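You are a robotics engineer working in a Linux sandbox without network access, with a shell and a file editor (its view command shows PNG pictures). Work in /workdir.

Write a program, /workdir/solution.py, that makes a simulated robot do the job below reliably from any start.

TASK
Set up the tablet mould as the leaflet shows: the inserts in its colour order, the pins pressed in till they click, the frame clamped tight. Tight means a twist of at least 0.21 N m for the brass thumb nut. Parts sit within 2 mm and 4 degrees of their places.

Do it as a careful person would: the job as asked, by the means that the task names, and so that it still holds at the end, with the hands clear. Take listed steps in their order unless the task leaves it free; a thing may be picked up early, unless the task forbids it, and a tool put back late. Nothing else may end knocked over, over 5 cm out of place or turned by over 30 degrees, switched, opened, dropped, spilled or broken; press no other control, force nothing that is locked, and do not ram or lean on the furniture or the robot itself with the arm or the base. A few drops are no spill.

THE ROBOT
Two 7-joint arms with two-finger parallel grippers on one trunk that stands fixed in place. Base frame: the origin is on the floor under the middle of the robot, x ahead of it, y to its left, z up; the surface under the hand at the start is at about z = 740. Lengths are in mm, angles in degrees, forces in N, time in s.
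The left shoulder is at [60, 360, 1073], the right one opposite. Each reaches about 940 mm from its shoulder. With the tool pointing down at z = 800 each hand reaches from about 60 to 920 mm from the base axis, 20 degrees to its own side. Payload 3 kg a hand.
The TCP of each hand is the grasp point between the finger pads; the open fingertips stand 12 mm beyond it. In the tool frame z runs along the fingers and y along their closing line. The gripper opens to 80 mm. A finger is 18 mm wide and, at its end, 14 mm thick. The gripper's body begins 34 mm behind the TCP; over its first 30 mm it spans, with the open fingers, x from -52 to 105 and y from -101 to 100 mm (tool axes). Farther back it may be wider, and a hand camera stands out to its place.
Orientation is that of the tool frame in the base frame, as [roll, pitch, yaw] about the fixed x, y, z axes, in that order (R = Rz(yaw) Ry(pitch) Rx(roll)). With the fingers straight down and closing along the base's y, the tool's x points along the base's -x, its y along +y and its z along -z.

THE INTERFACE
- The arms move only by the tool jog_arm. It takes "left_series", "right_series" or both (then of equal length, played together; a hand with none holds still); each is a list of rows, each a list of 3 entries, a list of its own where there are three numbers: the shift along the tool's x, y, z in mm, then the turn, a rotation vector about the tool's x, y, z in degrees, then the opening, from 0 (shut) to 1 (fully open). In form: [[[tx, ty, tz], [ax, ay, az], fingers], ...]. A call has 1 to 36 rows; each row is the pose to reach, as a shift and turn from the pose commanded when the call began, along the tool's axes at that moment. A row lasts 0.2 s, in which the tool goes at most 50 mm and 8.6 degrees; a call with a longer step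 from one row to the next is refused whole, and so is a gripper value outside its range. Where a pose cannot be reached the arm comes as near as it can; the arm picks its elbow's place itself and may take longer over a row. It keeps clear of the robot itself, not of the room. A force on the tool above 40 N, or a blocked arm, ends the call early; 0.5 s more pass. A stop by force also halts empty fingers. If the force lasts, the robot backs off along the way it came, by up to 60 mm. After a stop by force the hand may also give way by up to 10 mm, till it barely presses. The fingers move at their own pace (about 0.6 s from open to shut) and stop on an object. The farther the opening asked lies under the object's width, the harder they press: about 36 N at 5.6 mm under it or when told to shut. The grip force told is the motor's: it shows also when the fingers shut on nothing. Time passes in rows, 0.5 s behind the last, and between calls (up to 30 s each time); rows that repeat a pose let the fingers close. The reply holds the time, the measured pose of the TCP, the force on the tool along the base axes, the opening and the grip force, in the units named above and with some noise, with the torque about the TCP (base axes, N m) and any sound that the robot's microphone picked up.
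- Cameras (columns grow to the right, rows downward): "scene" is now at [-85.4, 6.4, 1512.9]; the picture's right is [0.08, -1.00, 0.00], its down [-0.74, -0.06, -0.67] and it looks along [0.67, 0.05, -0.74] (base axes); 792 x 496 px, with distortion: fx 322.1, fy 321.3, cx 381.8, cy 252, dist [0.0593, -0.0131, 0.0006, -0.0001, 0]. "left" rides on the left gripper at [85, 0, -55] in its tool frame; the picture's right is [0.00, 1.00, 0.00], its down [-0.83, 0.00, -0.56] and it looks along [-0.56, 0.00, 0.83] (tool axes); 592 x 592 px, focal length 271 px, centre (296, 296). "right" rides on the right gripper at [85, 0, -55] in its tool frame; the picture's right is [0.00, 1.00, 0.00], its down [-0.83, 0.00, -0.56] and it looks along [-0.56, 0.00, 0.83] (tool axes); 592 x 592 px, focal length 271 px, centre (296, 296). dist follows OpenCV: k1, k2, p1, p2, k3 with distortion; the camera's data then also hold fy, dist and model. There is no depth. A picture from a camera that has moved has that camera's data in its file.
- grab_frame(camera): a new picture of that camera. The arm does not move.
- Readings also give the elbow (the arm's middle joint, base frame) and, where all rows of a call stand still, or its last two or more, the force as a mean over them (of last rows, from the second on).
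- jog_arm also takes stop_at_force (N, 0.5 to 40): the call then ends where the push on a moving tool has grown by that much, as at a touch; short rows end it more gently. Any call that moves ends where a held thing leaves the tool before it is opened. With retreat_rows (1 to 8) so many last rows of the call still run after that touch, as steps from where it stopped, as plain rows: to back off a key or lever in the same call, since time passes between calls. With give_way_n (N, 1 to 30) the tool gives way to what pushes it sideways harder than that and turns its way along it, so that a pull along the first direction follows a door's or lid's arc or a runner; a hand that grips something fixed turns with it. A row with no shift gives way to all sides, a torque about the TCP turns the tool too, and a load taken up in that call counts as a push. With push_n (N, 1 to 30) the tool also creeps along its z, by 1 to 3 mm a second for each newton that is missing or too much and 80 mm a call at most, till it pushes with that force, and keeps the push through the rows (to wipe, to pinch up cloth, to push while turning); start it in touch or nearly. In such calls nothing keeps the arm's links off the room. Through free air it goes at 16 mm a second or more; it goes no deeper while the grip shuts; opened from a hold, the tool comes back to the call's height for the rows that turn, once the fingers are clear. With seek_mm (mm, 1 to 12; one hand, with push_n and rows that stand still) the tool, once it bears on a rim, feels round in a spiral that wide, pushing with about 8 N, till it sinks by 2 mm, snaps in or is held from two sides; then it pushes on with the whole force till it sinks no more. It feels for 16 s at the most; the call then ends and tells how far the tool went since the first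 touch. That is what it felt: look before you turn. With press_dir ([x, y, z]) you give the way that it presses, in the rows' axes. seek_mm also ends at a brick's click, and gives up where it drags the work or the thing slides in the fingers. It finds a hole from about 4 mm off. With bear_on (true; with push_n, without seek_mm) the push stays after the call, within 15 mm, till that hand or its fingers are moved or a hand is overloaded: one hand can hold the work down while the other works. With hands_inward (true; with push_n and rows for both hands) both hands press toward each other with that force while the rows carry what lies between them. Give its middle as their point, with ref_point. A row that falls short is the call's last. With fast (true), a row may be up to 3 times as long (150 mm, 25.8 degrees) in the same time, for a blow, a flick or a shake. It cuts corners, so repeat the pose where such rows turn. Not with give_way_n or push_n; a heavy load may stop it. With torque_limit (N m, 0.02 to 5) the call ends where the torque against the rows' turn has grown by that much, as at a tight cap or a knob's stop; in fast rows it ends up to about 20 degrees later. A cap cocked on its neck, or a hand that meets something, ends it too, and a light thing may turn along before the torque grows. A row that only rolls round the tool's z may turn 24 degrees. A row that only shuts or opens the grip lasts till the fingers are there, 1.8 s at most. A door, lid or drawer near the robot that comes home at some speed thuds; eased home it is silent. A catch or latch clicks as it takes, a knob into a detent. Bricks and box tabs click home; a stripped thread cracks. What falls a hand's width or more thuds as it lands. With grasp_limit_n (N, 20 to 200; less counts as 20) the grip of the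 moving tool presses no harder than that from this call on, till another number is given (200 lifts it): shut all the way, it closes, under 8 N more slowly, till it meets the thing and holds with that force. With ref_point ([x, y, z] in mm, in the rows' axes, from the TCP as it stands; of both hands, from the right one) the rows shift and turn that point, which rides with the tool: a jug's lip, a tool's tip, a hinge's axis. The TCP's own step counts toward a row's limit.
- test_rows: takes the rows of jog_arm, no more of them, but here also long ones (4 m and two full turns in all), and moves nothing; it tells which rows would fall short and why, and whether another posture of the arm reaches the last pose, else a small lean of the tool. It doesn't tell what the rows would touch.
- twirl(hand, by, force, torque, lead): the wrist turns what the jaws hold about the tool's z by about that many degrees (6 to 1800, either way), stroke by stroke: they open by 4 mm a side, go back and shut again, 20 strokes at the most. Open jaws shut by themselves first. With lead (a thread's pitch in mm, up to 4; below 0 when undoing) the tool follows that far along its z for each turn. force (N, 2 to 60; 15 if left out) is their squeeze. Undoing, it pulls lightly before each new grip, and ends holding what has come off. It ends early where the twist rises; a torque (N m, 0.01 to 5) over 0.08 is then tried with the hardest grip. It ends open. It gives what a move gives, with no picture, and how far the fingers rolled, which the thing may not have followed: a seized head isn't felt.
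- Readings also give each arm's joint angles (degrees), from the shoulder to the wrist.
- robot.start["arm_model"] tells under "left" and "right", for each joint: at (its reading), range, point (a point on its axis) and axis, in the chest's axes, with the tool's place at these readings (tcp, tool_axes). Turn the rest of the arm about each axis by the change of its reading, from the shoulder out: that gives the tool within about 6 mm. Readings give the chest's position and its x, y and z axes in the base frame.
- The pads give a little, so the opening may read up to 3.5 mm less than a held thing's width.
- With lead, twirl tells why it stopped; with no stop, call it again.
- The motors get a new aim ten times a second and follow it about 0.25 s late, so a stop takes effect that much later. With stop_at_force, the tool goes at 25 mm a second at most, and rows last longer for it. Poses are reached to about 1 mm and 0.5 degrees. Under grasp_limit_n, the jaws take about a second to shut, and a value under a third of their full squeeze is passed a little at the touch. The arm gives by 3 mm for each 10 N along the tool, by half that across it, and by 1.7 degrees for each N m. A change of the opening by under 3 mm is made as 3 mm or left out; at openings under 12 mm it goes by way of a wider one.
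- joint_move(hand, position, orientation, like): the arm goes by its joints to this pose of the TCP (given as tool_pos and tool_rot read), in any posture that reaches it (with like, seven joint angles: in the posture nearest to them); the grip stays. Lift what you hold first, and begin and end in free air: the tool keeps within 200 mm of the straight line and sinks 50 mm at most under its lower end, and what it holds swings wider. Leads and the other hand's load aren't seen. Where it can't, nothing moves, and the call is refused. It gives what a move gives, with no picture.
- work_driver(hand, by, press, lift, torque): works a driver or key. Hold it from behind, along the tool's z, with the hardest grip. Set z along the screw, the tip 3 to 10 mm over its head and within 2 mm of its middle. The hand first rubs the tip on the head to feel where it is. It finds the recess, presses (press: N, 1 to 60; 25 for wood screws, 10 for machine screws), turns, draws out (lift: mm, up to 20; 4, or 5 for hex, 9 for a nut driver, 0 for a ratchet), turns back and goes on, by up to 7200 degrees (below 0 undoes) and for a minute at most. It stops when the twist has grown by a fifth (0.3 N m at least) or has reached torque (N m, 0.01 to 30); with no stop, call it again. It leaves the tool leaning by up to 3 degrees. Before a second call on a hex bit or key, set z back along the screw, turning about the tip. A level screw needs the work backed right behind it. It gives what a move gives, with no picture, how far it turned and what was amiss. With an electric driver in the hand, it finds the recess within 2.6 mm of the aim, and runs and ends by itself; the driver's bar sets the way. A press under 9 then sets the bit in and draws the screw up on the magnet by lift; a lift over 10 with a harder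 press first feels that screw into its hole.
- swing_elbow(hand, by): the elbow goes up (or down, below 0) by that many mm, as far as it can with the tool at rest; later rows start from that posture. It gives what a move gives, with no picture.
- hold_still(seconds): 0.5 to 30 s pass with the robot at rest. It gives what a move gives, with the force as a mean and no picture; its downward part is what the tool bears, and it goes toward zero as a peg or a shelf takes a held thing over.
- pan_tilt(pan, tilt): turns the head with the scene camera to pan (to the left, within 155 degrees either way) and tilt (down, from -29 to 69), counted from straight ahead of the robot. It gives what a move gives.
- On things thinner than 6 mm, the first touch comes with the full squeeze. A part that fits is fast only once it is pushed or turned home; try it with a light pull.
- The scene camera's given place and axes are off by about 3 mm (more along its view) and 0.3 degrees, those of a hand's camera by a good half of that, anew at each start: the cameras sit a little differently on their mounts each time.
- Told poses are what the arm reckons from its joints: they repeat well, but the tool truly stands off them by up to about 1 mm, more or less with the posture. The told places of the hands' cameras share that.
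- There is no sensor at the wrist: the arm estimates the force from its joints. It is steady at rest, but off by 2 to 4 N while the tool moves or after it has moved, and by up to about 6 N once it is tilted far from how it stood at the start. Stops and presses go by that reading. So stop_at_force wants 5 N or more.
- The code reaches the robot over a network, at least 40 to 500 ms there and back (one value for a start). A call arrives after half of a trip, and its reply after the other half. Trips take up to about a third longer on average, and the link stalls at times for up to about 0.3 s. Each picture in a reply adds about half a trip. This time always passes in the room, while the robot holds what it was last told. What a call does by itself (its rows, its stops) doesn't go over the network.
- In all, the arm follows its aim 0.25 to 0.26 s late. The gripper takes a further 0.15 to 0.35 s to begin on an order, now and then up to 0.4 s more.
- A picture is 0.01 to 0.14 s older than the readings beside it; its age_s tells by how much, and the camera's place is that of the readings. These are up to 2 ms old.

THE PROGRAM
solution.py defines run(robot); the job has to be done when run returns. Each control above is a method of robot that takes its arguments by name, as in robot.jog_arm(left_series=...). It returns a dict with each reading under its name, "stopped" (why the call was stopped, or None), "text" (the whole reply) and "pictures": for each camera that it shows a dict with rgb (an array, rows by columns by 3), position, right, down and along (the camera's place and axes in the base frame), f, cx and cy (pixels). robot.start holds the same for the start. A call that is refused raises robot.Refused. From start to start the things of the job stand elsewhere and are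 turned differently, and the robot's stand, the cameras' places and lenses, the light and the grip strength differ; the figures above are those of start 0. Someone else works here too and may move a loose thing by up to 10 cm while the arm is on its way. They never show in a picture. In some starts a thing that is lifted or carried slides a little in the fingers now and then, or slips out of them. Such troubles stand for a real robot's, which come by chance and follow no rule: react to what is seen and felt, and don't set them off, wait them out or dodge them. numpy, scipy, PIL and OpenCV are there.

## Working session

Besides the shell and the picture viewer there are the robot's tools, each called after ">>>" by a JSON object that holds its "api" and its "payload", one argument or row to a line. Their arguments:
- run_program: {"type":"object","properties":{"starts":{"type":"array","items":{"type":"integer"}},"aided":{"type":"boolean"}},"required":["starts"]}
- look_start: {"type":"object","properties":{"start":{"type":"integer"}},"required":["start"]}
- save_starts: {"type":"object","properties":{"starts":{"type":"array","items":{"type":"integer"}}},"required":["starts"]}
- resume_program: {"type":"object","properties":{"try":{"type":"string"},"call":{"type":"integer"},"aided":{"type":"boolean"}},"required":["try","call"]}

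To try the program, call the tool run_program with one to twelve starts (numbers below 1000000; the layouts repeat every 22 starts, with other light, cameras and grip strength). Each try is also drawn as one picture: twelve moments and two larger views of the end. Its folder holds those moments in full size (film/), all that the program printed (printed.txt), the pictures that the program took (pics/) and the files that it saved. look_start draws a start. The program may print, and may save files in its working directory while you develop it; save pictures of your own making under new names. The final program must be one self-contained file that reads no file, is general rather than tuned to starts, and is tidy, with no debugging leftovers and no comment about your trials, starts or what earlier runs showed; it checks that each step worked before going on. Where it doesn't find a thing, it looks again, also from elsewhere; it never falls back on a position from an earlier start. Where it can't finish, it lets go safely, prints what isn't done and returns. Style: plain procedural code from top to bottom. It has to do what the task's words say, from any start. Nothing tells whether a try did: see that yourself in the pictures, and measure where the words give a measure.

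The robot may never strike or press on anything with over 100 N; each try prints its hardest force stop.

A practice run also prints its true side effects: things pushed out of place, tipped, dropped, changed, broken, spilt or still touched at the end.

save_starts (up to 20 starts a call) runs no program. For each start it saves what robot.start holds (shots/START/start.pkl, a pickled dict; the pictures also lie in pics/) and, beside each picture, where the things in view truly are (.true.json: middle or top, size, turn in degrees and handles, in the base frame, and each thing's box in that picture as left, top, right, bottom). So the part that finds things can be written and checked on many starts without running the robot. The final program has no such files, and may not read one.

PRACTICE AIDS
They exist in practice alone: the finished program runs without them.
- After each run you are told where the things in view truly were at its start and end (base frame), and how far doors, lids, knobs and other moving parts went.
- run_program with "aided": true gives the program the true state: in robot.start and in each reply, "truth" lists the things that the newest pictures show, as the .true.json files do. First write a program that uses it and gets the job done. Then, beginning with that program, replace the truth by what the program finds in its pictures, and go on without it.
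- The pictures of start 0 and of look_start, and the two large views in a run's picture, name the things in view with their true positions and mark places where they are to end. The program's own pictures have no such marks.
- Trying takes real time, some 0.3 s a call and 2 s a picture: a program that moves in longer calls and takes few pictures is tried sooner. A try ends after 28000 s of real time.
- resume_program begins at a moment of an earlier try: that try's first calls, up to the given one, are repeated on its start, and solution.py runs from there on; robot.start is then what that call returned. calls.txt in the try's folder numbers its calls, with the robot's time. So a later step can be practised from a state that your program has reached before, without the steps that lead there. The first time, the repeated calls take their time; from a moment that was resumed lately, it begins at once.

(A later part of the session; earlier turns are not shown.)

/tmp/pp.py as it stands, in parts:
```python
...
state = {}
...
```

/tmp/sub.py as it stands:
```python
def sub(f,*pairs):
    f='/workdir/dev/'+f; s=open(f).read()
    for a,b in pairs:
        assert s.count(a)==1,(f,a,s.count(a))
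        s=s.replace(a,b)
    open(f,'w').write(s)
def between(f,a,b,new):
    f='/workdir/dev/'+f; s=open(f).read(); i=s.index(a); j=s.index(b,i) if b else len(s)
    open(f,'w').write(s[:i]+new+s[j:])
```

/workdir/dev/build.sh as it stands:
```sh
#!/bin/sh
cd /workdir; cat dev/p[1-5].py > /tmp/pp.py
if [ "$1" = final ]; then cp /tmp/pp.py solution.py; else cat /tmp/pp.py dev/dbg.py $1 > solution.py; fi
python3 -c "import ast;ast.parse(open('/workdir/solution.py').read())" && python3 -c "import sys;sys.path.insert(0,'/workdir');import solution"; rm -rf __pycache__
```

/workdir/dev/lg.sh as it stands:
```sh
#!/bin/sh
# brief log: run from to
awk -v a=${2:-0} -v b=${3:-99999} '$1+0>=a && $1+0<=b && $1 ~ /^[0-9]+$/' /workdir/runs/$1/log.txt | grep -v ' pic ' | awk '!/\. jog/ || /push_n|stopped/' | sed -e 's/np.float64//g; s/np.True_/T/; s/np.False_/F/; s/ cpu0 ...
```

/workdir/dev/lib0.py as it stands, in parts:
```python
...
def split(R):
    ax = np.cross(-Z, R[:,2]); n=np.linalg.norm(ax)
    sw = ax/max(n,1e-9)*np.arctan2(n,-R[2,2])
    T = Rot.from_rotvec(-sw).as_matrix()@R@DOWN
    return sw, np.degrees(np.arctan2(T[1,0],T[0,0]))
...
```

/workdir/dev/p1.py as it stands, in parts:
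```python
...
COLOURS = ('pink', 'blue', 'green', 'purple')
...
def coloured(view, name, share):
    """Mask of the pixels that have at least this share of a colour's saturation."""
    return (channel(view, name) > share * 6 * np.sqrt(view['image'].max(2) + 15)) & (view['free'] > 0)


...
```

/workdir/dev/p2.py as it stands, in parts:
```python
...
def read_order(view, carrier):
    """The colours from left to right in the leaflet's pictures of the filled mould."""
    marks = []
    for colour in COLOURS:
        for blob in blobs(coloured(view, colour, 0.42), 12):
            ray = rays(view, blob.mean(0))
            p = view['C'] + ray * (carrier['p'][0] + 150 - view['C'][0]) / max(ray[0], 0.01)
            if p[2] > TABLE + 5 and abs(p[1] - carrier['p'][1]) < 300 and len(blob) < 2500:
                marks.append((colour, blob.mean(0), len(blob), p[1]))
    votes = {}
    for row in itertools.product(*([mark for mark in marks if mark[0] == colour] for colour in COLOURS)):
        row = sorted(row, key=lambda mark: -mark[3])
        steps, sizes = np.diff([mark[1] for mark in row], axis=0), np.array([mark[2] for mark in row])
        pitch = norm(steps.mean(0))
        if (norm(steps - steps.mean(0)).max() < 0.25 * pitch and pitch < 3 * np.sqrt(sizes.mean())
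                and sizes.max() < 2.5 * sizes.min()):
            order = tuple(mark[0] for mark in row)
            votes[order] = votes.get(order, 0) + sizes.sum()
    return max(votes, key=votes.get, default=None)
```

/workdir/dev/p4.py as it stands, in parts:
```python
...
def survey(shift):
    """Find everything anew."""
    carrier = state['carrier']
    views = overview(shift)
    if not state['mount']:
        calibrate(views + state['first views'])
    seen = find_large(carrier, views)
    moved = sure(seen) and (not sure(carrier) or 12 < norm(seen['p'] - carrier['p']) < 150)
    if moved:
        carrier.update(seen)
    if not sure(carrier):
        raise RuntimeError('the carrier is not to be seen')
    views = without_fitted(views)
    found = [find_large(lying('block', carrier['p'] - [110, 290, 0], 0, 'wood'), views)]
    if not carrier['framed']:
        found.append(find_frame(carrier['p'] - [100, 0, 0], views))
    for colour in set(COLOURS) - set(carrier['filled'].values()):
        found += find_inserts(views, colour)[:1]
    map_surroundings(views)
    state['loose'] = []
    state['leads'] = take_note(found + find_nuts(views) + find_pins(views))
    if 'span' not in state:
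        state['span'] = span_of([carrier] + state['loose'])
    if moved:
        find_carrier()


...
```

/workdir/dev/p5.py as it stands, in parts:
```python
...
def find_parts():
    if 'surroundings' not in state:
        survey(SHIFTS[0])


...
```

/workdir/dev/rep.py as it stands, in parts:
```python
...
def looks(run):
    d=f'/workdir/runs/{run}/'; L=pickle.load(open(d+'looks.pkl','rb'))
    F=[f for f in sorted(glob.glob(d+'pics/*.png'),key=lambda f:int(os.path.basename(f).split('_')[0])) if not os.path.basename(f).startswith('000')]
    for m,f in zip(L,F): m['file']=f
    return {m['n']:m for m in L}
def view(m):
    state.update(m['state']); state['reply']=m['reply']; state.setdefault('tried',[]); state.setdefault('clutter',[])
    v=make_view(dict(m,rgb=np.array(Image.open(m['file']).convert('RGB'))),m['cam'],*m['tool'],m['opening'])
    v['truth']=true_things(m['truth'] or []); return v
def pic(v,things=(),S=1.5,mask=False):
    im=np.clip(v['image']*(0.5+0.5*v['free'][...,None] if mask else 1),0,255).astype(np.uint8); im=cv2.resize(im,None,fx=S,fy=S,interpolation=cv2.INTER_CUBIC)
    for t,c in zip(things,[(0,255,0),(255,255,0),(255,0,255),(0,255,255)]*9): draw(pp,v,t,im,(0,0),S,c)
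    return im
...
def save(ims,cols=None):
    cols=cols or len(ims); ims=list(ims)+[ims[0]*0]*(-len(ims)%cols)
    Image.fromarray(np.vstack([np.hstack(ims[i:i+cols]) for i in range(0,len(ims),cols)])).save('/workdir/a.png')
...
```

```bash
cd /workdir; python3 - <<'E'
exec(open('/tmp/sub.py').read())
sub('p5.py',("if 'surroundings' not in state:","if 'span' not in state:"))
import re
for blk in open('/workdir/all.txt').read().split('--- ')[1:]:
    rows=[(l[:17].strip(),[int(x) for x in l[17:].split('|')[0].split()]) for l in blk.split('\n')[1:] if '|' in l and '??' not in l]
    c=[p for n,p in rows if 'alumin' in n][0]; ins=[p for n,p in rows if 'mould' in n and 'tablet' not in n]
    print(blk.split()[0],c[:2],len(ins),'left room',max(p[1] for p in ins)+30-c[1]-168,end=' | ')
E
dev/build.sh /tmp/x3.py
```

```text
0 [674, 8] 4 left room 201 | 1 [589, 56] 4 left room 270 | 2 [789, 35] 4 left room 232 | 3 [686, 37] 4 left room 240 | 4 [730, 71] 4 left room 197 | 5 [690, 95] 4 left room 229 | 6 [633, 36] 4 left room 257 | 7 [805, 145] 4 left room 172 | 8 [712, 156] 4 left room 210 | 9 [799, 48] 4 left room 219 | 10 [647, 37] 4 left room 222 | 11 [700, 136] 4 left room 223 | 12 [625, 139] 4 left room 195 | 13 [809, 148] 4 left room 199 | 14 [692, 136] 4 left room 184 | 15 [788, 33] 4 left room 327 | 16 [640, 45] 4 left room 323 | 17 [640, 45] 4 left room 249 | 18 [778, 19] 4 left room 245 | 19 [640, 95] 4 left room 221 | 20 [736, 137] 4 left room 165 | 21 [735, 146] 4 left room 220 | 22 [674, 8] 4 left room 201 | 23 [589, 56] 4 left room 270 | 24 [789, 35] 4 left room 232 | 25 [686, 36] 4 left room 240 | 
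```

>>> {"api": "run_program", "payload": {
  "starts": [65,28,30,32],
  "aided": true
}}

```text
start 65: the program ran to its end; ended at 1433 s after 607 calls; force stops 2, the hardest at 40 N; side effects: none; picture: runs/024_start65/film.png
truly, at the start (base frame, mm): aluminium mould carrier middle [735.0, 147.0, 767.0], turned -90.0 degrees; arched mould insert middle [735.0, 408.0, 749.0], turned -46.0 degrees; pointed mould insert middle [607.0, 504.0, 749.0], turned -83.0 degrees; oval mould insert middle [628.0, 358.0, 749.0], turned 89.0 degrees; oblong mould insert middle [886.0, 393.0, 749.0], turned 26.0 degrees; clamp frame middle [615.0, 145.0, 745.0], turned -90.0 degrees; core pin middle [607.0, 174.0, 746.0], turned 99.0 degrees; core pin middle [596.0, 119.0, 752.0], turned 23.0 degrees; core pin middle [704.0, -93.0, 746.0], turned 166.0 degrees; core pin middle [617.0, -9.0, 755.0], turned 173.0 degrees; brass thumb nut middle [767.0, -83.0, 748.0], turned 23.0 degrees; brass thumb nut middle [768.0, -194.0, 748.0], turned 106.0 degrees; pin block middle [620.0, -135.0, 750.0], turned -90.0 degrees; wax macaron middle [630.0, -295.0, 750.0], turned -90.0 degrees; wax heart middle [731.0, -300.0, 749.0], turned -78.0 degrees; pink gift box inner wall middle [700.0, -374.0, 741.0], turned to 0.0 degrees (shut 90.0, open 0.0)
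truly, at the end (base frame, mm): aluminium mould carrier middle [732.0, 146.0, 767.0], turned -90.0 degrees; arched mould insert middle [733.0, 248.0, 763.0], turned -91.0 degrees; pointed mould insert middle [732.0, 180.0, 763.0], turned -91.0 degrees; oval mould insert middle [732.0, 112.0, 763.0], turned -91.0 degrees; oblong mould insert middle [731.0, 44.0, 763.0], turned -91.0 degrees; clamp frame middle [731.0, 146.0, 777.0], turned -90.0 degrees; core pin middle [749.0, 112.0, 772.0], turned 154.0 degrees; core pin middle [749.0, 44.0, 772.0], turned 73.0 degrees; core pin middle [750.0, 180.0, 772.0], turned -72.0 degrees; core pin middle [750.0, 248.0, 772.0], turned -39.0 degrees; brass thumb nut middle [731.0, -5.0, 790.0], turned 101.0 degrees; brass thumb nut middle [733.0, 297.0, 790.0], turned 160.0 degrees; pink gift box right side middle [604.0, -498.0, 741.0], turned to 0.0 degrees (shut 90.0, open 0.0); pink gift box right back ear middle [604.0, -576.0, 741.0], turned to 0.0 degrees (shut 90.0, open 0.0); pink gift box right front ear middle [604.0, -418.0, 741.0], turned to -0.0 degrees (shut 90.0, open 0.0); pink gift box right lid wing middle [614.0, -653.0, 741.0], turned to 0.0 degrees (shut 90.0, open 0.0)
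truly, parts that move: pink gift box inner wall turns from 90 (shut) to 0 (open) degrees: 0 at the start, 0 to 0 on the way, 0 at the end; pink gift box right front ear turns from 90 (shut) to 0 (open) degrees: -0 at the start, -0 to -0 on the way, -0 at the end; pink gift box right side turns from 90 (shut) to 0 (open) degrees: 0 at the start, 0 to 0 on the way, 0 at the end; pink gift box right back ear turns from 90 (shut) to 0 (open) degrees: 0 at the start, 0 to 0 on the way, 0 at the end; pink gift box right lid wing turns from 90 (shut) to 0 (open) degrees: 0 at the start, 0 to 0 on the way, 0 at the end
Trouble: the left hand was stopped: stopped in row 1 (left hand): the force on the tool passed its limit at 40 N (the readings are from after the stop); the commanded pose is now the measured one
The mould is set up: pink, blue, green, purple
t 1432.9 calls 591 pics 113

start 28: the program ran to its end; ended at 1163 s after 507 calls; force stops 0; side effects: none; picture: runs/024_start28/film.png
truly, at the start (base frame, mm): aluminium mould carrier middle [633.0, 36.0, 767.0], turned -89.0 degrees; arched mould insert middle [632.0, 315.0, 749.0], turned 178.0 degrees; pointed mould insert middle [685.0, 409.0, 749.0], turned -86.0 degrees; oval mould insert middle [508.0, 302.0, 749.0], turned 125.0 degrees; oblong mould insert middle [550.0, 431.0, 749.0], turned 175.0 degrees; clamp frame middle [501.0, 67.0, 745.0], turned -94.0 degrees; core pin middle [596.0, -283.0, 746.0], turned 153.0 degrees; core pin middle [733.0, 22.0, 746.0], turned -73.0 degrees; core pin middle [463.0, -208.0, 746.0], turned -161.0 degrees; core pin middle [720.0, -243.0, 746.0], turned -175.0 degrees; brass thumb nut middle [655.0, -208.0, 748.0], turned 138.0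 degrees; brass thumb nut middle [803.0, -326.0, 748.0], turned -159.0 degrees; pin block middle [520.0, -235.0, 750.0], turned -90.0 degrees; wax macaron middle [530.0, -395.0, 750.0], turned -90.0 degrees; wax heart middle [631.0, -400.0, 749.0], turned -78.0 degrees; pink gift box inner wall middle [600.0, -474.0, 741.0], turned to 0.0 degrees (shut 90.0, open 0.0)
truly, at the end (base frame, mm): aluminium mould carrier middle [630.0, 35.0, 767.0], turned -88.0 degrees; arched mould insert middle [627.0, 137.0, 763.0], turned -88.0 degrees; pointed mould insert middle [629.0, 69.0, 763.0], turned -88.0 degrees; oval mould insert middle [631.0, 1.0, 763.0], turned -88.0 degrees; oblong mould insert middle [633.0, -67.0, 763.0], turned -88.0 degrees; clamp frame middle [629.0, 35.0, 777.0], turned -88.0 degrees; core pin middle [645.0, 137.0, 772.0], turned -43.0 degrees; core pin middle [649.0, 1.0, 772.0], turned 52.0 degrees; core pin middle [651.0, -67.0, 772.0], turned 60.0 degrees; core pin middle [647.0, 69.0, 772.0], turned -62.0 degrees; brass thumb nut middle [625.0, 186.0, 790.0], turned 90.0 degrees; brass thumb nut middle [635.0, -116.0, 790.0], turned -134.0 degrees; pink gift box right front ear middle [504.0, -518.0, 741.0], turned to -0.0 degrees (shut 90.0, open 0.0); pink gift box right side middle [504.0, -598.0, 741.0], turned to 0.0 degrees (shut 90.0, open 0.0); wax macaron middle [530.0, -395.0, 750.0], turned -90.0 degrees; pink gift box wall top middle [600.0, -497.0, 741.0], turned to -0.0 degrees (shut 90.0, open 0.0)
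truly, parts that move: pink gift box inner wall turns from 90 (shut) to 0 (open) degrees: 0 at the start, 0 to 0 on the way, 0 at the end; pink gift box right front ear turns from 90 (shut) to 0 (open) degrees: -0 at the start, -0 to -0 on the way, -0 at the end; pink gift box right side turns from 90 (shut) to 0 (open) degrees: 0 at the start, 0 to 0 on the way, 0 at the end; pink gift box wall top turns from 90 (shut) to 0 (open) degrees: -0 at the start, -0 to -0 on the way, -0 at the end; pink gift box left front ear turns from 90 (shut) to 0 (open) degrees: -0 at the start, -0 to -0 on the way, -0 at the end
The mould is set up: pink, blue, green, purple
t 1163.3 calls 489 pics 96

start 30: the program ran to its end; ended at 1940 s after 608 calls; force stops 0; side effects: none; picture: runs/024_start30/film.png
truly, at the start (base frame, mm): aluminium mould carrier middle [712.0, 156.0, 767.0], turned -90.0 degrees; arched mould insert middle [703.0, 401.0, 749.0], turned 150.0 degrees; pointed mould insert middle [559.0, 504.0, 749.0], turned -149.0 degrees; oval mould insert middle [591.0, 388.0, 749.0], turned 138.0 degrees; oblong mould insert middle [740.0, 494.0, 749.0], turned -82.0 degrees; clamp frame middle [553.0, 129.0, 745.0], turned -87.0 degrees; core pin middle [516.0, -86.0, 746.0], turned -148.0 degrees; core pin middle [552.0, -242.0, 746.0], turned 14.0 degrees; core pin middle [579.0, -227.0, 746.0], turned -136.0 degrees; core pin middle [658.0, -113.0, 746.0], turned -165.0 degrees; brass thumb nut middle [847.0, -41.0, 748.0], turned 43.0 degrees; brass thumb nut middle [676.0, -184.0, 748.0], turned 99.0 degrees; pin block middle [570.0, -135.0, 750.0], turned -90.0 degrees; wax macaron middle [580.0, -295.0, 750.0], turned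 -90.0 degrees; wax heart middle [681.0, -300.0, 749.0], turned -78.0 degrees
truly, at the end (base frame, mm): aluminium mould carrier middle [709.0, 157.0, 767.0], turned -90.0 degrees; arched mould insert middle [709.0, 259.0, 763.0], turned -91.0 degrees; pointed mould insert middle [709.0, 191.0, 763.0], turned -90.0 degrees; oval mould insert middle [708.0, 123.0, 763.0], turned -91.0 degrees; oblong mould insert middle [708.0, 55.0, 763.0], turned -90.0 degrees; clamp frame middle [708.0, 157.0, 777.0], turned -90.0 degrees; core pin middle [726.0, 55.0, 772.0], turned 60.0 degrees; core pin middle [727.0, 191.0, 772.0], turned -47.0 degrees; core pin middle [726.0, 123.0, 772.0], turned -29.0 degrees; core pin middle [727.0, 259.0, 772.0], turned -55.0 degrees; brass thumb nut middle [707.0, 6.0, 790.0], turned -50.0 degrees; brass thumb nut middle [710.0, 308.0, 790.0], turned -100.0 degrees; pink gift box right side middle [554.0, -498.0, 741.0], turned to 0.0 degrees (shut 90.0, open 0.0); pink gift box right back ear middle [554.0, -576.0, 741.0], turned to 0.0 degrees (shut 90.0, open 0.0); pink gift box right front ear middle [554.0, -418.0, 741.0], turned to -0.0 degrees (shut 90.0, open 0.0); pink gift box right lid wing middle [564.0, -653.0, 741.0], turned to 0.0 degrees (shut 90.0, open 0.0)
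truly, parts that move: pink gift box right front ear turns from 90 (shut) to 0 (open) degrees: -0 at the start, -0 to -0 on the way, -0 at the end; pink gift box right side turns from 90 (shut) to 0 (open) degrees: 0 at the start, 0 to 0 on the way, 0 at the end; pink gift box inner wall turns from 90 (shut) to 0 (open) degrees: 0 at the start, 0 to 0 on the way, 0 at the end; pink gift box right back ear turns from 90 (shut) to 0 (open) degrees: 0 at the start, 0 to 0 on the way, 0 at the end; pink gift box right lid wing turns from 90 (shut) to 0 (open) degrees: 0 at the start, 0 to 0 on the way, 0 at the end; pink gift box front wall turns from 90 (shut) to 0 (open) degrees: -0 at the start, -0 to -0 on the way, -0 at the end
Trouble: something is in the way of the pink insert
The mould is set up: pink, blue, green, purple
t 1939.7 calls 592 pics 115

start 32: the program ran to its end; ended at 1242 s after 542 calls; force stops 0; side effects: none; picture: runs/024_start32/film.png
truly, at the start (base frame, mm): aluminium mould carrier middle [647.0, 37.0, 767.0], turned -83.0 degrees; arched mould insert middle [623.0, 397.0, 749.0], turned -92.0 degrees; pointed mould insert middle [477.0, 386.0, 749.0], turned -169.0 degrees; oval mould insert middle [585.0, 302.0, 749.0], turned 135.0 degrees; oblong mould insert middle [772.0, 380.0, 749.0], turned -49.0 degrees; clamp frame middle [515.0, 45.0, 745.0], turned -90.0 degrees; core pin middle [561.0, -212.0, 746.0], turned 129.0 degrees; core pin middle [445.0, 47.0, 746.0], turned 170.0 degrees; core pin middle [463.0, -200.0, 746.0], turned -167.0 degrees; core pin middle [541.0, -340.0, 746.0], turned 10.0 degrees; brass thumb nut middle [695.0, -225.0, 748.0], turned -104.0 degrees; brass thumb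 nut middle [670.0, -288.0, 748.0], turned 164.0 degrees; pin block middle [520.0, -235.0, 750.0], turned -90.0 degrees; wax macaron middle [530.0, -395.0, 750.0], turned -90.0 degrees; wax heart middle [631.0, -400.0, 749.0], turned -78.0 degrees; pink gift box inner wall middle [600.0, -474.0, 741.0], turned to 0.0 degrees (shut 90.0, open 0.0)
truly, at the end (base frame, mm): aluminium mould carrier middle [645.0, 37.0, 767.0], turned -82.0 degrees; arched mould insert middle [631.0, 138.0, 763.0], turned -82.0 degrees; pointed mould insert middle [641.0, 71.0, 763.0], turned -82.0 degrees; oval mould insert middle [650.0, 4.0, 763.0], turned -82.0 degrees; oblong mould insert middle [659.0, -64.0, 763.0], turned -82.0 degrees; clamp frame middle [645.0, 37.0, 777.0], turned -82.0 degrees; core pin middle [668.0, 6.0, 772.0], turned -99.0 degrees; core pin middle [649.0, 140.0, 772.0], turned -73.0 degrees; core pin middle [677.0, -62.0, 772.0], turned 56.0 degrees; core pin middle [658.0, 73.0, 772.0], turned -52.0 degrees; brass thumb nut middle [625.0, 186.0, 790.0], turned -108.0 degrees; brass thumb nut middle [666.0, -113.0, 790.0], turned 176.0 degrees; pink gift box right front ear middle [504.0, -518.0, 741.0], turned to -0.0 degrees (shut 90.0, open 0.0); pink gift box right side middle [504.0, -598.0, 741.0], turned to 0.0 degrees (shut 90.0, open 0.0); wax macaron middle [530.0, -395.0, 750.0], turned -90.0 degrees; pink gift box wall top middle [600.0, -497.0, 741.0], turned to -0.0 degrees (shut 90.0, open 0.0)
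truly, parts that move: pink gift box inner wall turns from 90 (shut) to 0 (open) degrees: 0 at the start, 0 to 0 on the way, 0 at the end; pink gift box right front ear turns from 90 (shut) to 0 (open) degrees: -0 at the start, -0 to -0 on the way, -0 at the end; pink gift box right side turns from 90 (shut) to 0 (open) degrees: 0 at the start, 0 to 0 on the way, 0 at the end; pink gift box wall top turns from 90 (shut) to 0 (open) degrees: -0 at the start, -0 to -0 on the way, -0 at the end
Trouble: the leaflet cannot be read
The mould is set up: pink, blue, green, purple
t 1242.3 calls 520 pics 109
```

```bash
cd /workdir; for s in 65 28 30 32; do echo == $s; grep -h -E "\. twi" runs/024_start$s/log.txt | sed -E "s/.*twi (.) 0 \[[ 0-9.-]* ([0-9.]+) *\].*'by': ([0-9.]+).*'torque': ([0-9.]+).*rolled': ([0-9.-]+), 'strokes': ([0-9]+)\}(.{0,8}).*/\1 z\2 t\4 r\5 s\6\7;/" | tr '\n' ' '; echo; grep -h -E "TORQUE" runs/024_start$s/log.txt | cut -c13-170 | sed 's/the twist at the wrist rose to the torque asked for/ROSE/' | tr '\n' ';' | sed 's/TORQUE//g; s/None//g'; echo; done; grep -B14 -A6 -m1 'passed its limit' runs/024_start65/log.txt | cut -c1-170; grep -B10 -A1 -m1 '!! take' runs/024_start30/log.txt | cut -c1-170; grep read_order runs/024_start32/log.txt
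```

```text
== 65
l z802.6 t0.32 r900.0 s7  Tz -0.; l z800. t0.32 r900.0 s7  Tz 0.0; l z799.8 t0.06 r85.0 s3 the twi; r z803.6 t0.32 r900.0 s7  Tz -0.; r z799.9 t0.32 r900.0 s7  Tz -0.; r z798.7 t0.06 r376.0 s8 the twi; l z797.5 t0.32 r302.0 s4 the twi; r z799.1 t0.32 r17.0 s2 the twi; l z798.8 t0.32 r17.0 s2 the twi; 
  start 1 [82.0, -90.0];  1 -30 0.1 [82.0, -90.0] -2.0 2  ROSE;  1 -30 0.15 [83.0, -90.0] -1.0 2  ROSE;  1 -30 0.2 [87.0, -90.0] -1.0 2  ROSE;  1 -30 0.25 [88.0, -90.0] -1.0 2  ROSE;  1 -30 0.4 [101.0, -90.0] -10.0 2  ROSE;  start 0 [119.0, -90.0];  0 -30 0.1 [128.0, -90.0] 0.0 2  ROSE;  0 -30 0.15 [160.0, -90.0] -30.0 2  ;
== 28
l z803.4 t0.32 r900.0 s7  Tz -0.; l z801. t0.32 r900.0 s7  Tz 0.0; l z799.8 t0.06 r369.0 s8 the twi; r z803. t0.32 r900.0 s7  Tz -0.; r z800.9 t0.32 r900.0 s7  Tz -0.; r z800.6 t0.06 r84.0 s3 the twi; l z800.6 t0.32 r21.0 s2 the twi; r z799.4 t0.32 r289.0 s4 the twi; l z799.1 t0.32 r1.0 s2 the twi; 
  start 1 [-165.0, -88.0];  1 -30 0.1 [-164.0, -88.0] -17.0 2  ROSE;  1 -30 0.15 [-163.0, -88.0] 0.0 2  ROSE;  1 -30 0.2 [-133.0, -88.0] -30.0 1  ;  start 0 [89.0, -88.0];  0 -30 0.1 [89.0, -88.0] -1.0 2  ROSE;  0 -30 0.15 [89.0, -88.0] 0.0 2  ROSE;  0 -30 0.2 [89.0, -88.0] -1.0 2  ROSE;  0 -30 0.25 [89.0, -88.0] -1.0 2  ROSE;  0 -30 0.4 [90.0, -88.0] -30.0 2  ;
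== 30
l z804.7 t0.32 r900.0 s7  Tz 0.1; l z801.8 t0.32 r900.0 s7  Tz 0.0; l z801.1 t0.06 r580.0 s10  Tz 0.1; l z801.1 t0.06 r140.0 s4  Tz 0.1; l z803.3 t0.32 r900.0 s7  Tz 0.0; l z802.3 t0.32 r900.0 s7  Tz 0.1; l z801.9 t0.06 r85.0 s3 the twi; l z800.2 t0.32 r783.0 s8  Tz 0.2; l z800. t0.32 r2.0 s2 the twi; l z798.7 t0.32 r440.0 s5 the twi; l z802.1 t0.32 r900.0 s7  Tz 0.0; l z802.2 t0.26 r16.0 s2 the twi; l z801. t0.32 r900.0 s6  Tz 0.0; l z800.6 t0.26 r17.0 s2 the twi; l z801.8 t0.32 r820.0 s7  Tz 0.0; l z801.6 t0.32 r79.0 s2  Tz 0.0; l z804.7 t0.26 r681.0 s7  Tz 0.1; l z804.9 t0.26 r2.0 s2 the twi; l z801.1 t0.32 r900.0 s7  Tz 0.1; l z800.6 t0.26 r17.0 s2 the twi; l z800.8 t0.32 r437.0 s6 the twi; l z800.3 t0.32 r900.0 s7  Tz 0.1; l z800.4 t0.26 r18.0 s2 the twi; 
  start 1 [-87.0, -90.0];  1 -30 0.1 [-80.0, -90.0] 0.0 2  ROSE;  1 -30 0.15 [-50.0, -90.0] -30.0 1  ;  start 0 [-100.0, -90.0];  0 -30 0.1 [-100.0, -90.0] 0.0 2  ROSE;  0 -30 0.15 [-100.0, -90.0] -11.0 2  ROSE;  0 -30 0.2 [-100.0, -90.0] 0.0 2  ROSE;  0 -30 0.25 [-100.0, -90.0] -1.0 2  ROSE;  0 -30 0.4 [-100.0, -90.0] -30.0 1  ;
== 32
l z801.5 t0.32 r900.0 s7  Tz 0.0; l z797.7 t0.32 r900.0 s7  Tz 0.1; l z797. t0.06 r141.0 s5 the twi; r z801.1 t0.32 r900.0 s7  Tz -0.; r z798.1 t0.32 r900.0 s7  Tz -0.; r z797.4 t0.06 r149.0 s5 the twi; l z800.3 t0.32 r258.0 s4 the twi; r z798.6 t0.32 r210.0 s4 the twi; l z799.8 t0.32 r21.0 s2 the twi; 
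  start 1 [143.0, -82.0];  1 -30 0.1 [142.0, -82.0] -1.0 2  ROSE;  1 -30 0.15 [144.0, -82.0] 0.0 2  ROSE;  1 -30 0.2 [145.0, -82.0] -1.0 2  ROSE;  1 -30 0.25 [146.0, -82.0] -1.0 2  ROSE;  1 -30 0.4 [176.0, -82.0] -30.0 2  ;  start 0 [-110.0, -82.0];  0 -30 0.1 [-110.0, -82.0] 0.0 2  ROSE;  0 -30 0.15 [-110.0, -82.0] 0.0 2  ROSE;  0 -30 0.2 [-110.0, -82.0] 0.0 2  ROSE;  0 -30 0.25 [-109.0, -82.0] -17.0 2  ROSE;  0 -30 0.4 [-108.0, -82.0] -30.0 1  ;
 107  155.2      . jog l 3 [734.2 114.1 823.4] y179.5 t0.1 F [ 0.7  0.  -1.5] w 45.9    
 108  156.3      . jog l 2 [734.2 114.2 823.3] y179.4 t0.0 F [ 0.4  0.  -1.7] w 45.9    
 109  156.3      pic left
 109  156.3      = measure_hold ('insert[733.6 114.2 812.2] h-1 s1 m0.97 ERR[-1.4  0.2 -0.8] dy0.3 tilt0', array([-0.6,  0. , 11.1])) cpu0.1
 109  156.3      = locate (True, 'carrier[734.7 147.7 751. ] h-0 s0 m0.79 ERR[-0.3  0.7  0. ] dy-0.3 tilt0', '0.73') cpu0.1
 109  156.3    = line_up [735.3 113.6 774.1] cpu0.2
 110  158.4    . jog l 4 [735.2 113.1 785.5] y180.0 t0.7 F [ 0.5  0.5 -1.5] w 45.9    
 111  161.2    . jog l 10 [734.5 112.9 775.6] y179.9 t0.4 F [-7.5  3.3  7.6] w 45.9 {'push_n': 9}   
 112  163.4    . jog l 1 [734.4 113.  775.6] y179.9 t0.4 F [ 0.5  0.7 -1.5] w 53.7    
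 112  163.4    press_on 
 113  164.5      . jog l 2 [735.2 112.9 795.4] y179.9 t0.7 F [ 0.5  0.7 -1.7] w 53.7    
 114  165.7      . jog l 2 [735.  113.9 800.5] y179.9 t0.7 F [ 0.5  0.3 -1.1] w 39.8    
 115  166.6      . jog l 1 [734.9 113.9 800.5] y179.9 t0.7 F [ 0.5  0.4 -1.1] w 39.8    
 116  170.1      . jog l 14 [735.2 113.  785.4] y179.9 t0.1 F [-6.   2.8 17.1] w 39.8 {'push_n': 18}   
 117  170.9      . jog l 3 [734.8 113.  783.5] y179.8 t0.2 F [-1.7  1.3  2.4] w 39.8   stopped in row 1 (left hand): the force on the tool passed its limit at 40 N (the r
 117  170.9      !! press_on RuntimeError('the left hand was stopped: stopped in row 1 (left hand): the force on the tool passed its limit at 40 N (the readings are from 
 117  170.9    !! set_insert RuntimeError('the left hand was stopped: stopped in row 1 (left hand): the force on the tool passed its limit at 40 N (the readings are from 
 117  170.9  free_hands 
 118  172.6    . jog l 5 [734.9 112.9 858.9] y179.9 t0.2 F [ 0.3  0.2 -1.1] w 39.8    
 118  172.6  survey ((40, -50, 12),)
 119  177.9    . jog l 23 [501.4 340.4 992.2] y-9.8 t13.0 F [ 0.6  1.6 -0.8] w 79.9    
  25   30.3      pic left
  25   30.3      = cavity_lead 0.57 cpu0.0
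  25   30.3      = hole_lead -0.89 cpu0.0
  25   30.3    = close_look insert[703.1 401.8 749.4] h-120 s0 m0.96 ERR[0.1 0.8 0.4] dy-0.1 tilt0 cpu0.2
  26   30.3    = choose left [703.1 401.8 760.4] cost 1.3 st [ 0. -0.  9.] op 68 tilt 0 yaw -120 direct cpu0.0
  26   30.3    take 
  27   34.0      . jog l 14 [702.9 402.2 815.4] y-120.5 t0.2 F [ 0.3 -1.9  1.2] w 67.9    
  28   34.0      pic left
  29   35.5      . jog l 4 [703.1 401.3 782.5] y-120.0 t0.3 F [ 1.9 -2.5  2.2] w 67.9    
  30   37.4      . jog l 8 [704.2 401.4 769.9] y-119.9 t0.5 F [ 1.  -1.1  4.4] w 67.9 {'stop_at_force': 10}  stopped in row 7 (left hand): the force on the tool changed b
  30   37.4      !! take RuntimeError('something is in the way of the pink insert')
  30   37.4    !! set_insert RuntimeError('something is in the way of the pink insert')
  19   34.6  = read_order None cpu0.2
  21   36.3  = read_order None cpu0.2
  23   37.9  = read_order None cpu0.2
  25   39.9  = read_order None cpu0.2
  27   42.0  = read_order ('pink', 'blue', 'green', 'purple') cpu0.2
  29   44.1  = read_order None cpu0.2
  40   64.7  = read_order None cpu0.2
  42   66.5  = read_order None cpu0.2
  44   68.2  = read_order ('pink', 'blue', 'green', 'purple') cpu0.2
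  46   70.3  = read_order None cpu0.2
  48   72.4  = read_order ('pink', 'blue', 'green', 'purple') cpu0.2
```

```bash
cd /workdir; W=150 dev/lg.sh 024_start65 118 150 | head -20; grep -A12 -m2 '= survey' runs/024_start65/log.txt | tail -12 | cut -c1-120 | head -5; grep 'stopped in' runs/024_start65/log.txt | cut -c1-200 | sed -n 4,6p;  cat > /tmp/v.py <<'E'
exec(open('/workdir/dev/rep.py').read())
L=looks('024_start32'); ns=[n for n in L if 'read_leaflet' in L[n]['callers']][:6]; ims=[]
for n in ns:
    v=view(L[n]); im=pic(v,S=1)
    for c,col in zip(COLOURS,[(255,0,0),(0,255,255),(255,255,0),(255,0,255)]):
        im[coloured(v,c,0.42)>0]=col
    ims.append(im[200:520])
save(ims,2); print(COLOURS)
E
python3 /tmp/v.py; grep -n -A16 "^def coloured" dev/p1.py;  grep -n -A14 "^def channel" dev/p1.py; grep -n -A12 "^TINT\|^HUES\|^COLOURS" dev/p1.py | head -30
```

```text
 118 172.6 survey ((40, -50, 12),)
 127 188.3 = survey {'left': array([ 1.7, 1.5, -3.7]), 'right': array([0.7, 0.9, 0.6])}
 127 188.3 set_insert (2, 'green')
 128 197.7 press_on 
 132 206.2 . jog l 14 [734.5 114.1 783.3] y0.1 t0.2 F [-10.4 3.9 17.8] w 40.1 {'push_n': 18} 
 133 207.5 = press_on ((-0.7000000000000455), '')
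 139 212.9 = inspect insert[734.1 113. 763.2] h-0 s1 m0.83 ERR[-0.9 -0. 0.2] dy-0.2 tilt0
 139 212.9 = locate (True, 'carrier[734.3 147.6 751. ] h-0 s0 m0.82 ERR[-0.7 0.6 0. ] dy-0.1 tilt0', '0.81')
 139 212.9 = cavity_lead 0.73
 139 212.9 = hole_lead 0.72
 139 212.9 set_insert (3, 'purple')
 141 219.9 joints [-71.2, -27.7, 53.2, 158.5, 32.6, 43.9, -46.3] [-9.2, -18.7, -14.4, 160.3, -7.4, 37.9, -16.9]
 141 219.9 . joi l 0 [401.1 500.7 939.5] y0.2 t0.2 F [ 0.8 0.1 -1.3] w 79.9 {'hand': 'left', 'position': [400.9, 500.7, 939.4], 'orientation': [180, 0
 141 219.9 close_look ('left', 'insert[883.6 392.5 748.9] h115 s0 m0.86 ERR[-2.4 -0.5 -0.1] dy-1.2 tilt0')
 147 228.4 = cavity_lead 0.56
 147 228.4 = hole_lead 0.85
 147 228.4 = close_look insert[886.1 393. 748.7] h115 s0 m0.95 ERR[ 0.1 -0. -0.3] dy-0.5 tilt0
 147 228.4 = choose NONE
 147 228.4 clear_around 
 147 228.4 drag 
        carrier[734.7 147.7 751. ] h-0 s0 m0.79 ERR[-0.3  0.7  0. ] dy-0.3 tilt0
        block[ 620.1 -136.   749.9] h0 s-0 m0.94
        frame[614.  145.1 744. ] h-0 s-0 m0.90 ERR[-1.   0.1 -1. ] dy-0.0 tilt0
        insert[883.6 392.5 748.9] h115 s0 m0.86 ERR[-2.4 -0.5 -0.1] dy-1.2 tilt0
        insert[736.7 113.4 761.9] h-0 s-3 m0.82 ERR[ 1.7  0.4 -1.1] dy-0.4 tilt0
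 151  237.3        . jog l 20 [816.1 424.  759. ] y-30.0 t14.3 F [1.1 1.1 0. ] w 0.0 {'push_n': 6}  stopped in row 19 (left hand): the force on the tool passed its limit at 40 N (the readings are from
 221  352.6    . jog l 6 [751.7 249.9 793.7] y-50.0 t31.8 F [-0.4  2.8  2.8] w 13.9 {'push_n': 25, 'seek_mm': 4} {'the left tool went since the first touch': [1.1, -1.3, -13.2], 'heard': 'snap'} stopp
 286  457.4    . jog r 6 [752.2  41.4 793.1] y60.2 t35.6 F [1.3 0.3 1.9] w 13.9 {'push_n': 25, 'seek_mm': 4} {'the right tool went since the first touch': [0.5, 0.1, -11.6], 'heard': 'snap'} stopped i
('pink', 'blue', 'green', 'purple')
204:def coloured(view, name, share):
205-    """Mask of the pixels that have at least this share of a colour's saturation."""
206-    return (channel(view, name) > share * 6 * np.sqrt(view['image'].max(2) + 15)) & (view['free'] > 0)
207-
208-
209-def blobs(mask, least=6):
210-    count, labels, stats, _ = cv2.connectedComponentsWithStats(mask.astype(np.uint8))
211-    return [np.argwhere(labels == k)[:, ::-1].astype(float) for k in range(1, count) if stats[k, 4] >= least]
212-
213-
214-# ---------------------------------------------------------------- outlines and their fit
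215-
216-def closed(loop):
217-    return loop, np.roll(loop, -1, 0)
218-
219-
220-def hull_edges(view, solid):
190:def channel(view, name):
191-    """How light or dark each pixel is, or how strongly it shows a named colour."""
192-    if name not in view['channels']:
193-        r, g, b = cv2.split(view['image'])
194-        if name in TINT:
195-            hue, saturation = TINT[name]
196-            chroma = (r - (g + b) / 2 + 0.866j * (g - b)) * np.exp(-1j * np.radians(hue)) / saturation
197-            values = np.maximum(chroma.real - 1.5 * abs(chroma.imag), 0) * 6 / np.sqrt(view['image'].max(2) + 15)
198-        else:
199-            values = (r + g + b) / (-3 if name == 'dark' else 3)
200-        view['channels'][name] = values.astype(np.float32)
201-    return view['channels'][name]
202-
203-
204-def coloured(view, name, share):
18:TINT = {'red': (8, 0.6), 'pink': (-9, 0.36), 'blue': (206, 0.36), 'green': (109, 0.3),
19-        'purple': (273, 0.25), 'brass': (41, 0.5), 'wood': (31, 0.36)}
20:COLOURS = ('pink', 'blue', 'green', 'purple')
21-
22-# Length, width and height. The x axis of an insert or the carrier points to the pin holes,
23-# that of a pin from its head to its tip.
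24-SIZE = {'carrier': (99, 335, 22), 'frame': (86, 326, 10), 'block': (45, 160, 20),
25-        'insert': (74, 52, 18), 'nut': (28, 28, 16), 'pin': (52, 15, 15)}
26-POCKETS = (102, 34, -34, -102)
27-POCKET_DEPTH = 8
28-HOLE = 18
29-STUDS = (152, -152)
30-# Heights above the middle of the carrier.
31-STUD_TOP = 44
32-PIN_SEAT = 21
```

View /workdir/a.png

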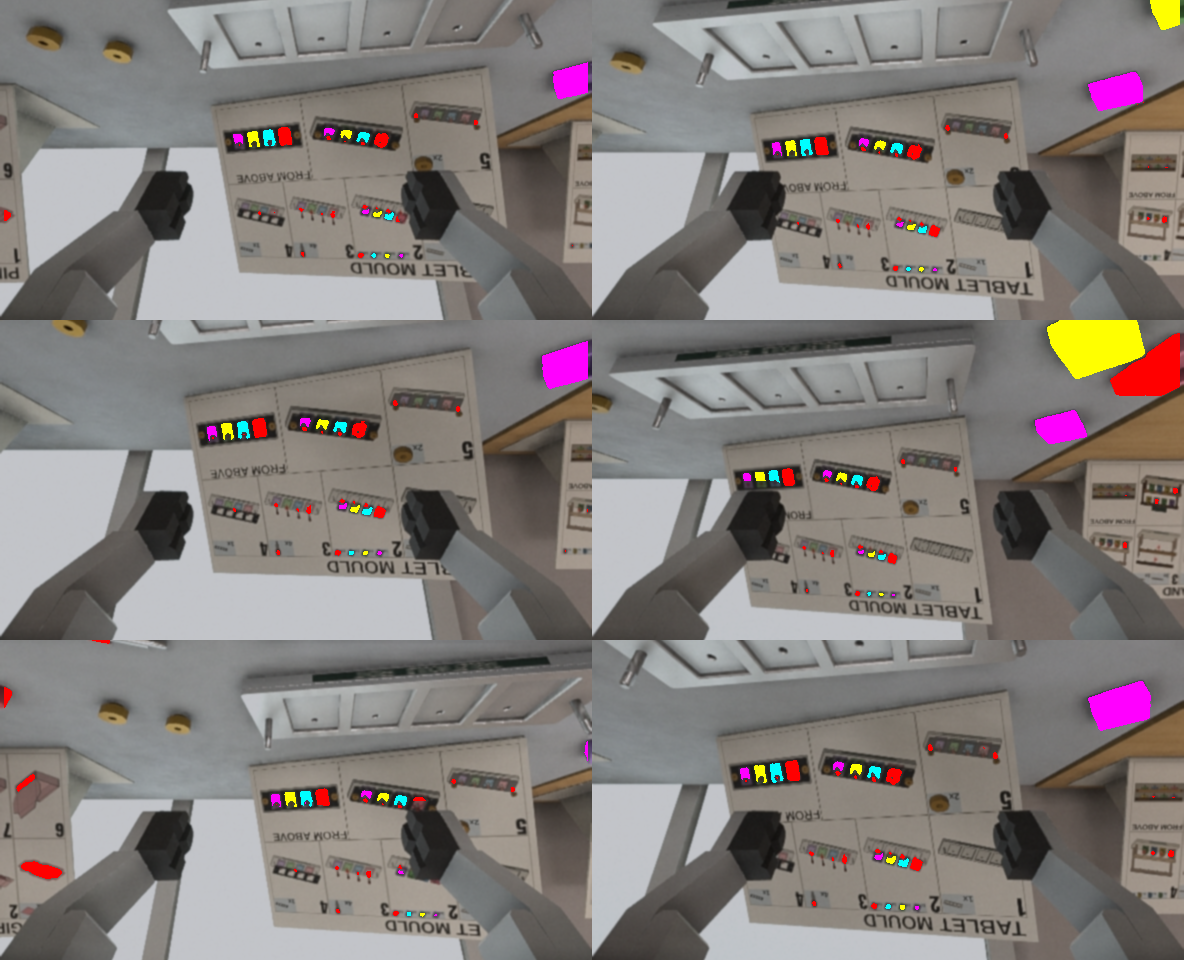

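```bash
cd /workdir; awk '$1>=147 && $1<=172' runs/024_start65/log.txt | grep -v ' pic \|lead' | cut -c1-150; python3 - <<'E'
exec(open('/tmp/sub.py').read())
sub('p2.py',("""    \"\"\"The colours from left to right in the leaflet's pictures of the filled mould.\"\"\"""","""    \"\"\"The colours from left to right in the leaflet's pictures of the filled mould, if at least two of them agree.\"\"\""""),
("""    votes = {}
""","""    orders = []
"""),
("""                and sizes.max() < 2.5 * sizes.min()):
            order = tuple(mark[0] for mark in row)
            votes[order] = votes.get(order, 0) + sizes.sum()
    return max(votes, key=votes.get, default=None)""","""                and sizes.max() < 5 * sizes.min()):
            orders.append(tuple(mark[0] for mark in row))
    agreed = {order for order in orders if orders.count(order) > 1}
    return agreed.pop() if len(agreed) == 1 else None"""))
E
cat > /tmp/v.py <<'E'
exec(open('/workdir/dev/rep.py').read())
import collections; C=collections.Counter()
for run in sorted(os.listdir('/workdir/runs')):
    if run<'013' or not os.path.exists(f'/workdir/runs/{run}/looks.pkl'): continue
    L=looks(run); r=[]
    for n in L:
        if 'read_leaflet' in L[n]['callers'] and 'file' in L[n]:
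            v=view(L[n]); o=read_order(v,state['carrier']); C[o]+=1
            if not o: print(run,n)
print(C)
E
python3 /tmp/v.py
```

```text
 147  228.4    = close_look insert[886.1 393.  748.7] h115 s0 m0.95 ERR[ 0.1 -0.  -0.3] dy-0.5 tilt0 cpu0.3
 147  228.4    = choose NONE cpu0.0
 147  228.4    clear_around 
 147  228.4      drag 
 149  231.0        . jog l 5 [886.3 392.  783.2] y-29.9 t14.1 F [-0.8  1.2 -1.2] w 0.0    
 150  233.0        . jog l 6 [886.1 392.1 765.9] y-29.9 t14.1 F [ 0.   0.8 -1. ] w 0.0 {'push_n': 6}   
 151  237.3        . jog l 20 [816.1 424.  759. ] y-30.0 t14.3 F [1.1 1.1 0. ] w 0.0 {'push_n': 6}  stopped in row 19 (left hand): the force on the to
 152  239.3        . jog l 6 [815.9 423.6 859.5] y-30.0 t14.3 F [ 1.4  1.2 -0.2] w 0.0    
 152  239.3    close_look ('left', 'insert[804.2 430.3 748.7] h115 s0 m0.95 ERR[-81.8  37.3  -0.3] dy-0.5 tilt0')
 154  242.6      . jog l 11 [815.6 439.7 859.4] y37.9 t0.1 F [-0.6  0.8 -0.7] w 79.9    
 157  246.1      . jog l 11 [817.  422.8 860.7] y-32.4 t0.2 F [ 0.   0.9 -1.8] w 79.9    
 158  246.1    = close_look insert[824.5 415.6 748.7] h116 s0 m0.96 ERR[-0.5 -0.4 -0.3] dy-0.5 tilt0 cpu0.2
 159  246.1    = choose left [824.5 415.6 760.7] cost 5.2 st [0. 0. 9.] op 68 tilt 7 yaw -64 direct cpu0.0
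 159  246.1    take 
 160  249.1      . jog l 7 [824.8 415.7 815.7] y-64.2 t7.3 F [-0.5  0.3 -1.6] w 68.0    
 162  251.0      . jog l 4 [824.8 415.9 782.8] y-64.1 t7.2 F [ 0.4  0.3 -0.7] w 68.0    
 163  253.4      . jog l 8 [825.5 415.3 760.6] y-64.6 t6.7 F [-0.5  0.  -0.8] w 68.0 {'stop_at_force': 10}   
 164  255.2      . jog l 1 [825.4 415.3 760.7] y-64.6 t6.7 F [-0.5 -0.3 -0.5] w 44.5    
 165  256.9      . jog l 5 [824.  414.8 772.9] y-64.6 t6.7 F [ 0.2  0.4 -1.9] w 44.5    
 166  258.1      . jog l 2 [823.4 414.9 789. ] y-64.6 t6.7 F [-0.6  0.5 -1.2] w 44.5    
 166  258.1    line_up 
 168  263.6      . jog l 22 [733.5  46.  822.1] y179.6 t6.9 F [ 0.3  0.  -1.3] w 44.5    
 169  264.8      . jog l 2 [733.6  45.6 825.1] y179.0 t6.3 F [-0.4  0.  -1.9] w 44.5    
 170  264.8      = measure_hold ('insert[733.9  45.6 813.8] h-1 s0 m0.98 ERR[-0.1 -0.4 -0.2] dy0.1 tilt0', array([-0.9,  0.1, 11.2])) cpu0.1
 170  264.8      = locate (True, 'carrier[735.3 147.2 751. ] h-0 s0 m0.86 ERR[0.3 0.2 0. ] dy-0.3 tilt0', '0.81') cpu0.1
 170  264.8    = line_up [734.4  45.3 774.3] cpu0.3
 171  266.9    . jog l 4 [734.3  46.1 785.7] y179.7 t5.9 F [-0.3  0.9 -1.3] w 44.5    
 172  268.0    . jog l 2 [734.6  44.9 785.8] y179.7 t5.9 F [-0.3  0.7 -1.6] w 44.5    
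020_start0 20
020_start0 23
020_start0 26
020_start0 37
020_start0 38
020_start0 54
020_start0 57
020_start0 60
020_start0 71
020_start0 72
020_start0 87
020_start0 90
020_start0 93
020_start0 108
020_start0 111
020_start0 114
020_start0 124
020_start0 125
020_start0 139
020_start0 144
020_start0 148
020_start0 151
020_start0 154
020_start0 169
020_start0 172
020_start0 175
020_start0 189
020_start0 192
020_start0 195
020_start0 210
020_start0 213
020_start0 216
020_start0 220
020_start0 225
020_start3 20
020_start3 23
020_start3 26
020_start3 37
020_start3 38
020_start3 54
020_start3 57
020_start3 60
020_start3 72
020_start3 73
020_start3 90
020_start3 93
020_start3 96
020_start3 113
020_start3 116
020_start3 119
020_start3 131
020_start3 132
020_start3 146
020_start3 147
020_start3 151
020_start3 155
020_start3 158
020_start3 161
020_start3 177
020_start3 180
020_start3 183
020_start3 201
020_start3 204
020_start3 207
020_start3 222
020_start3 225
020_start3 228
020_start3 242
020_start3 245
020_start3 248
020_start3 261
020_start3 262
020_start3 279
020_start3 282
020_start3 285
Counter({('pink', 'blue', 'green', 'purple'): 90, None: 75})
```

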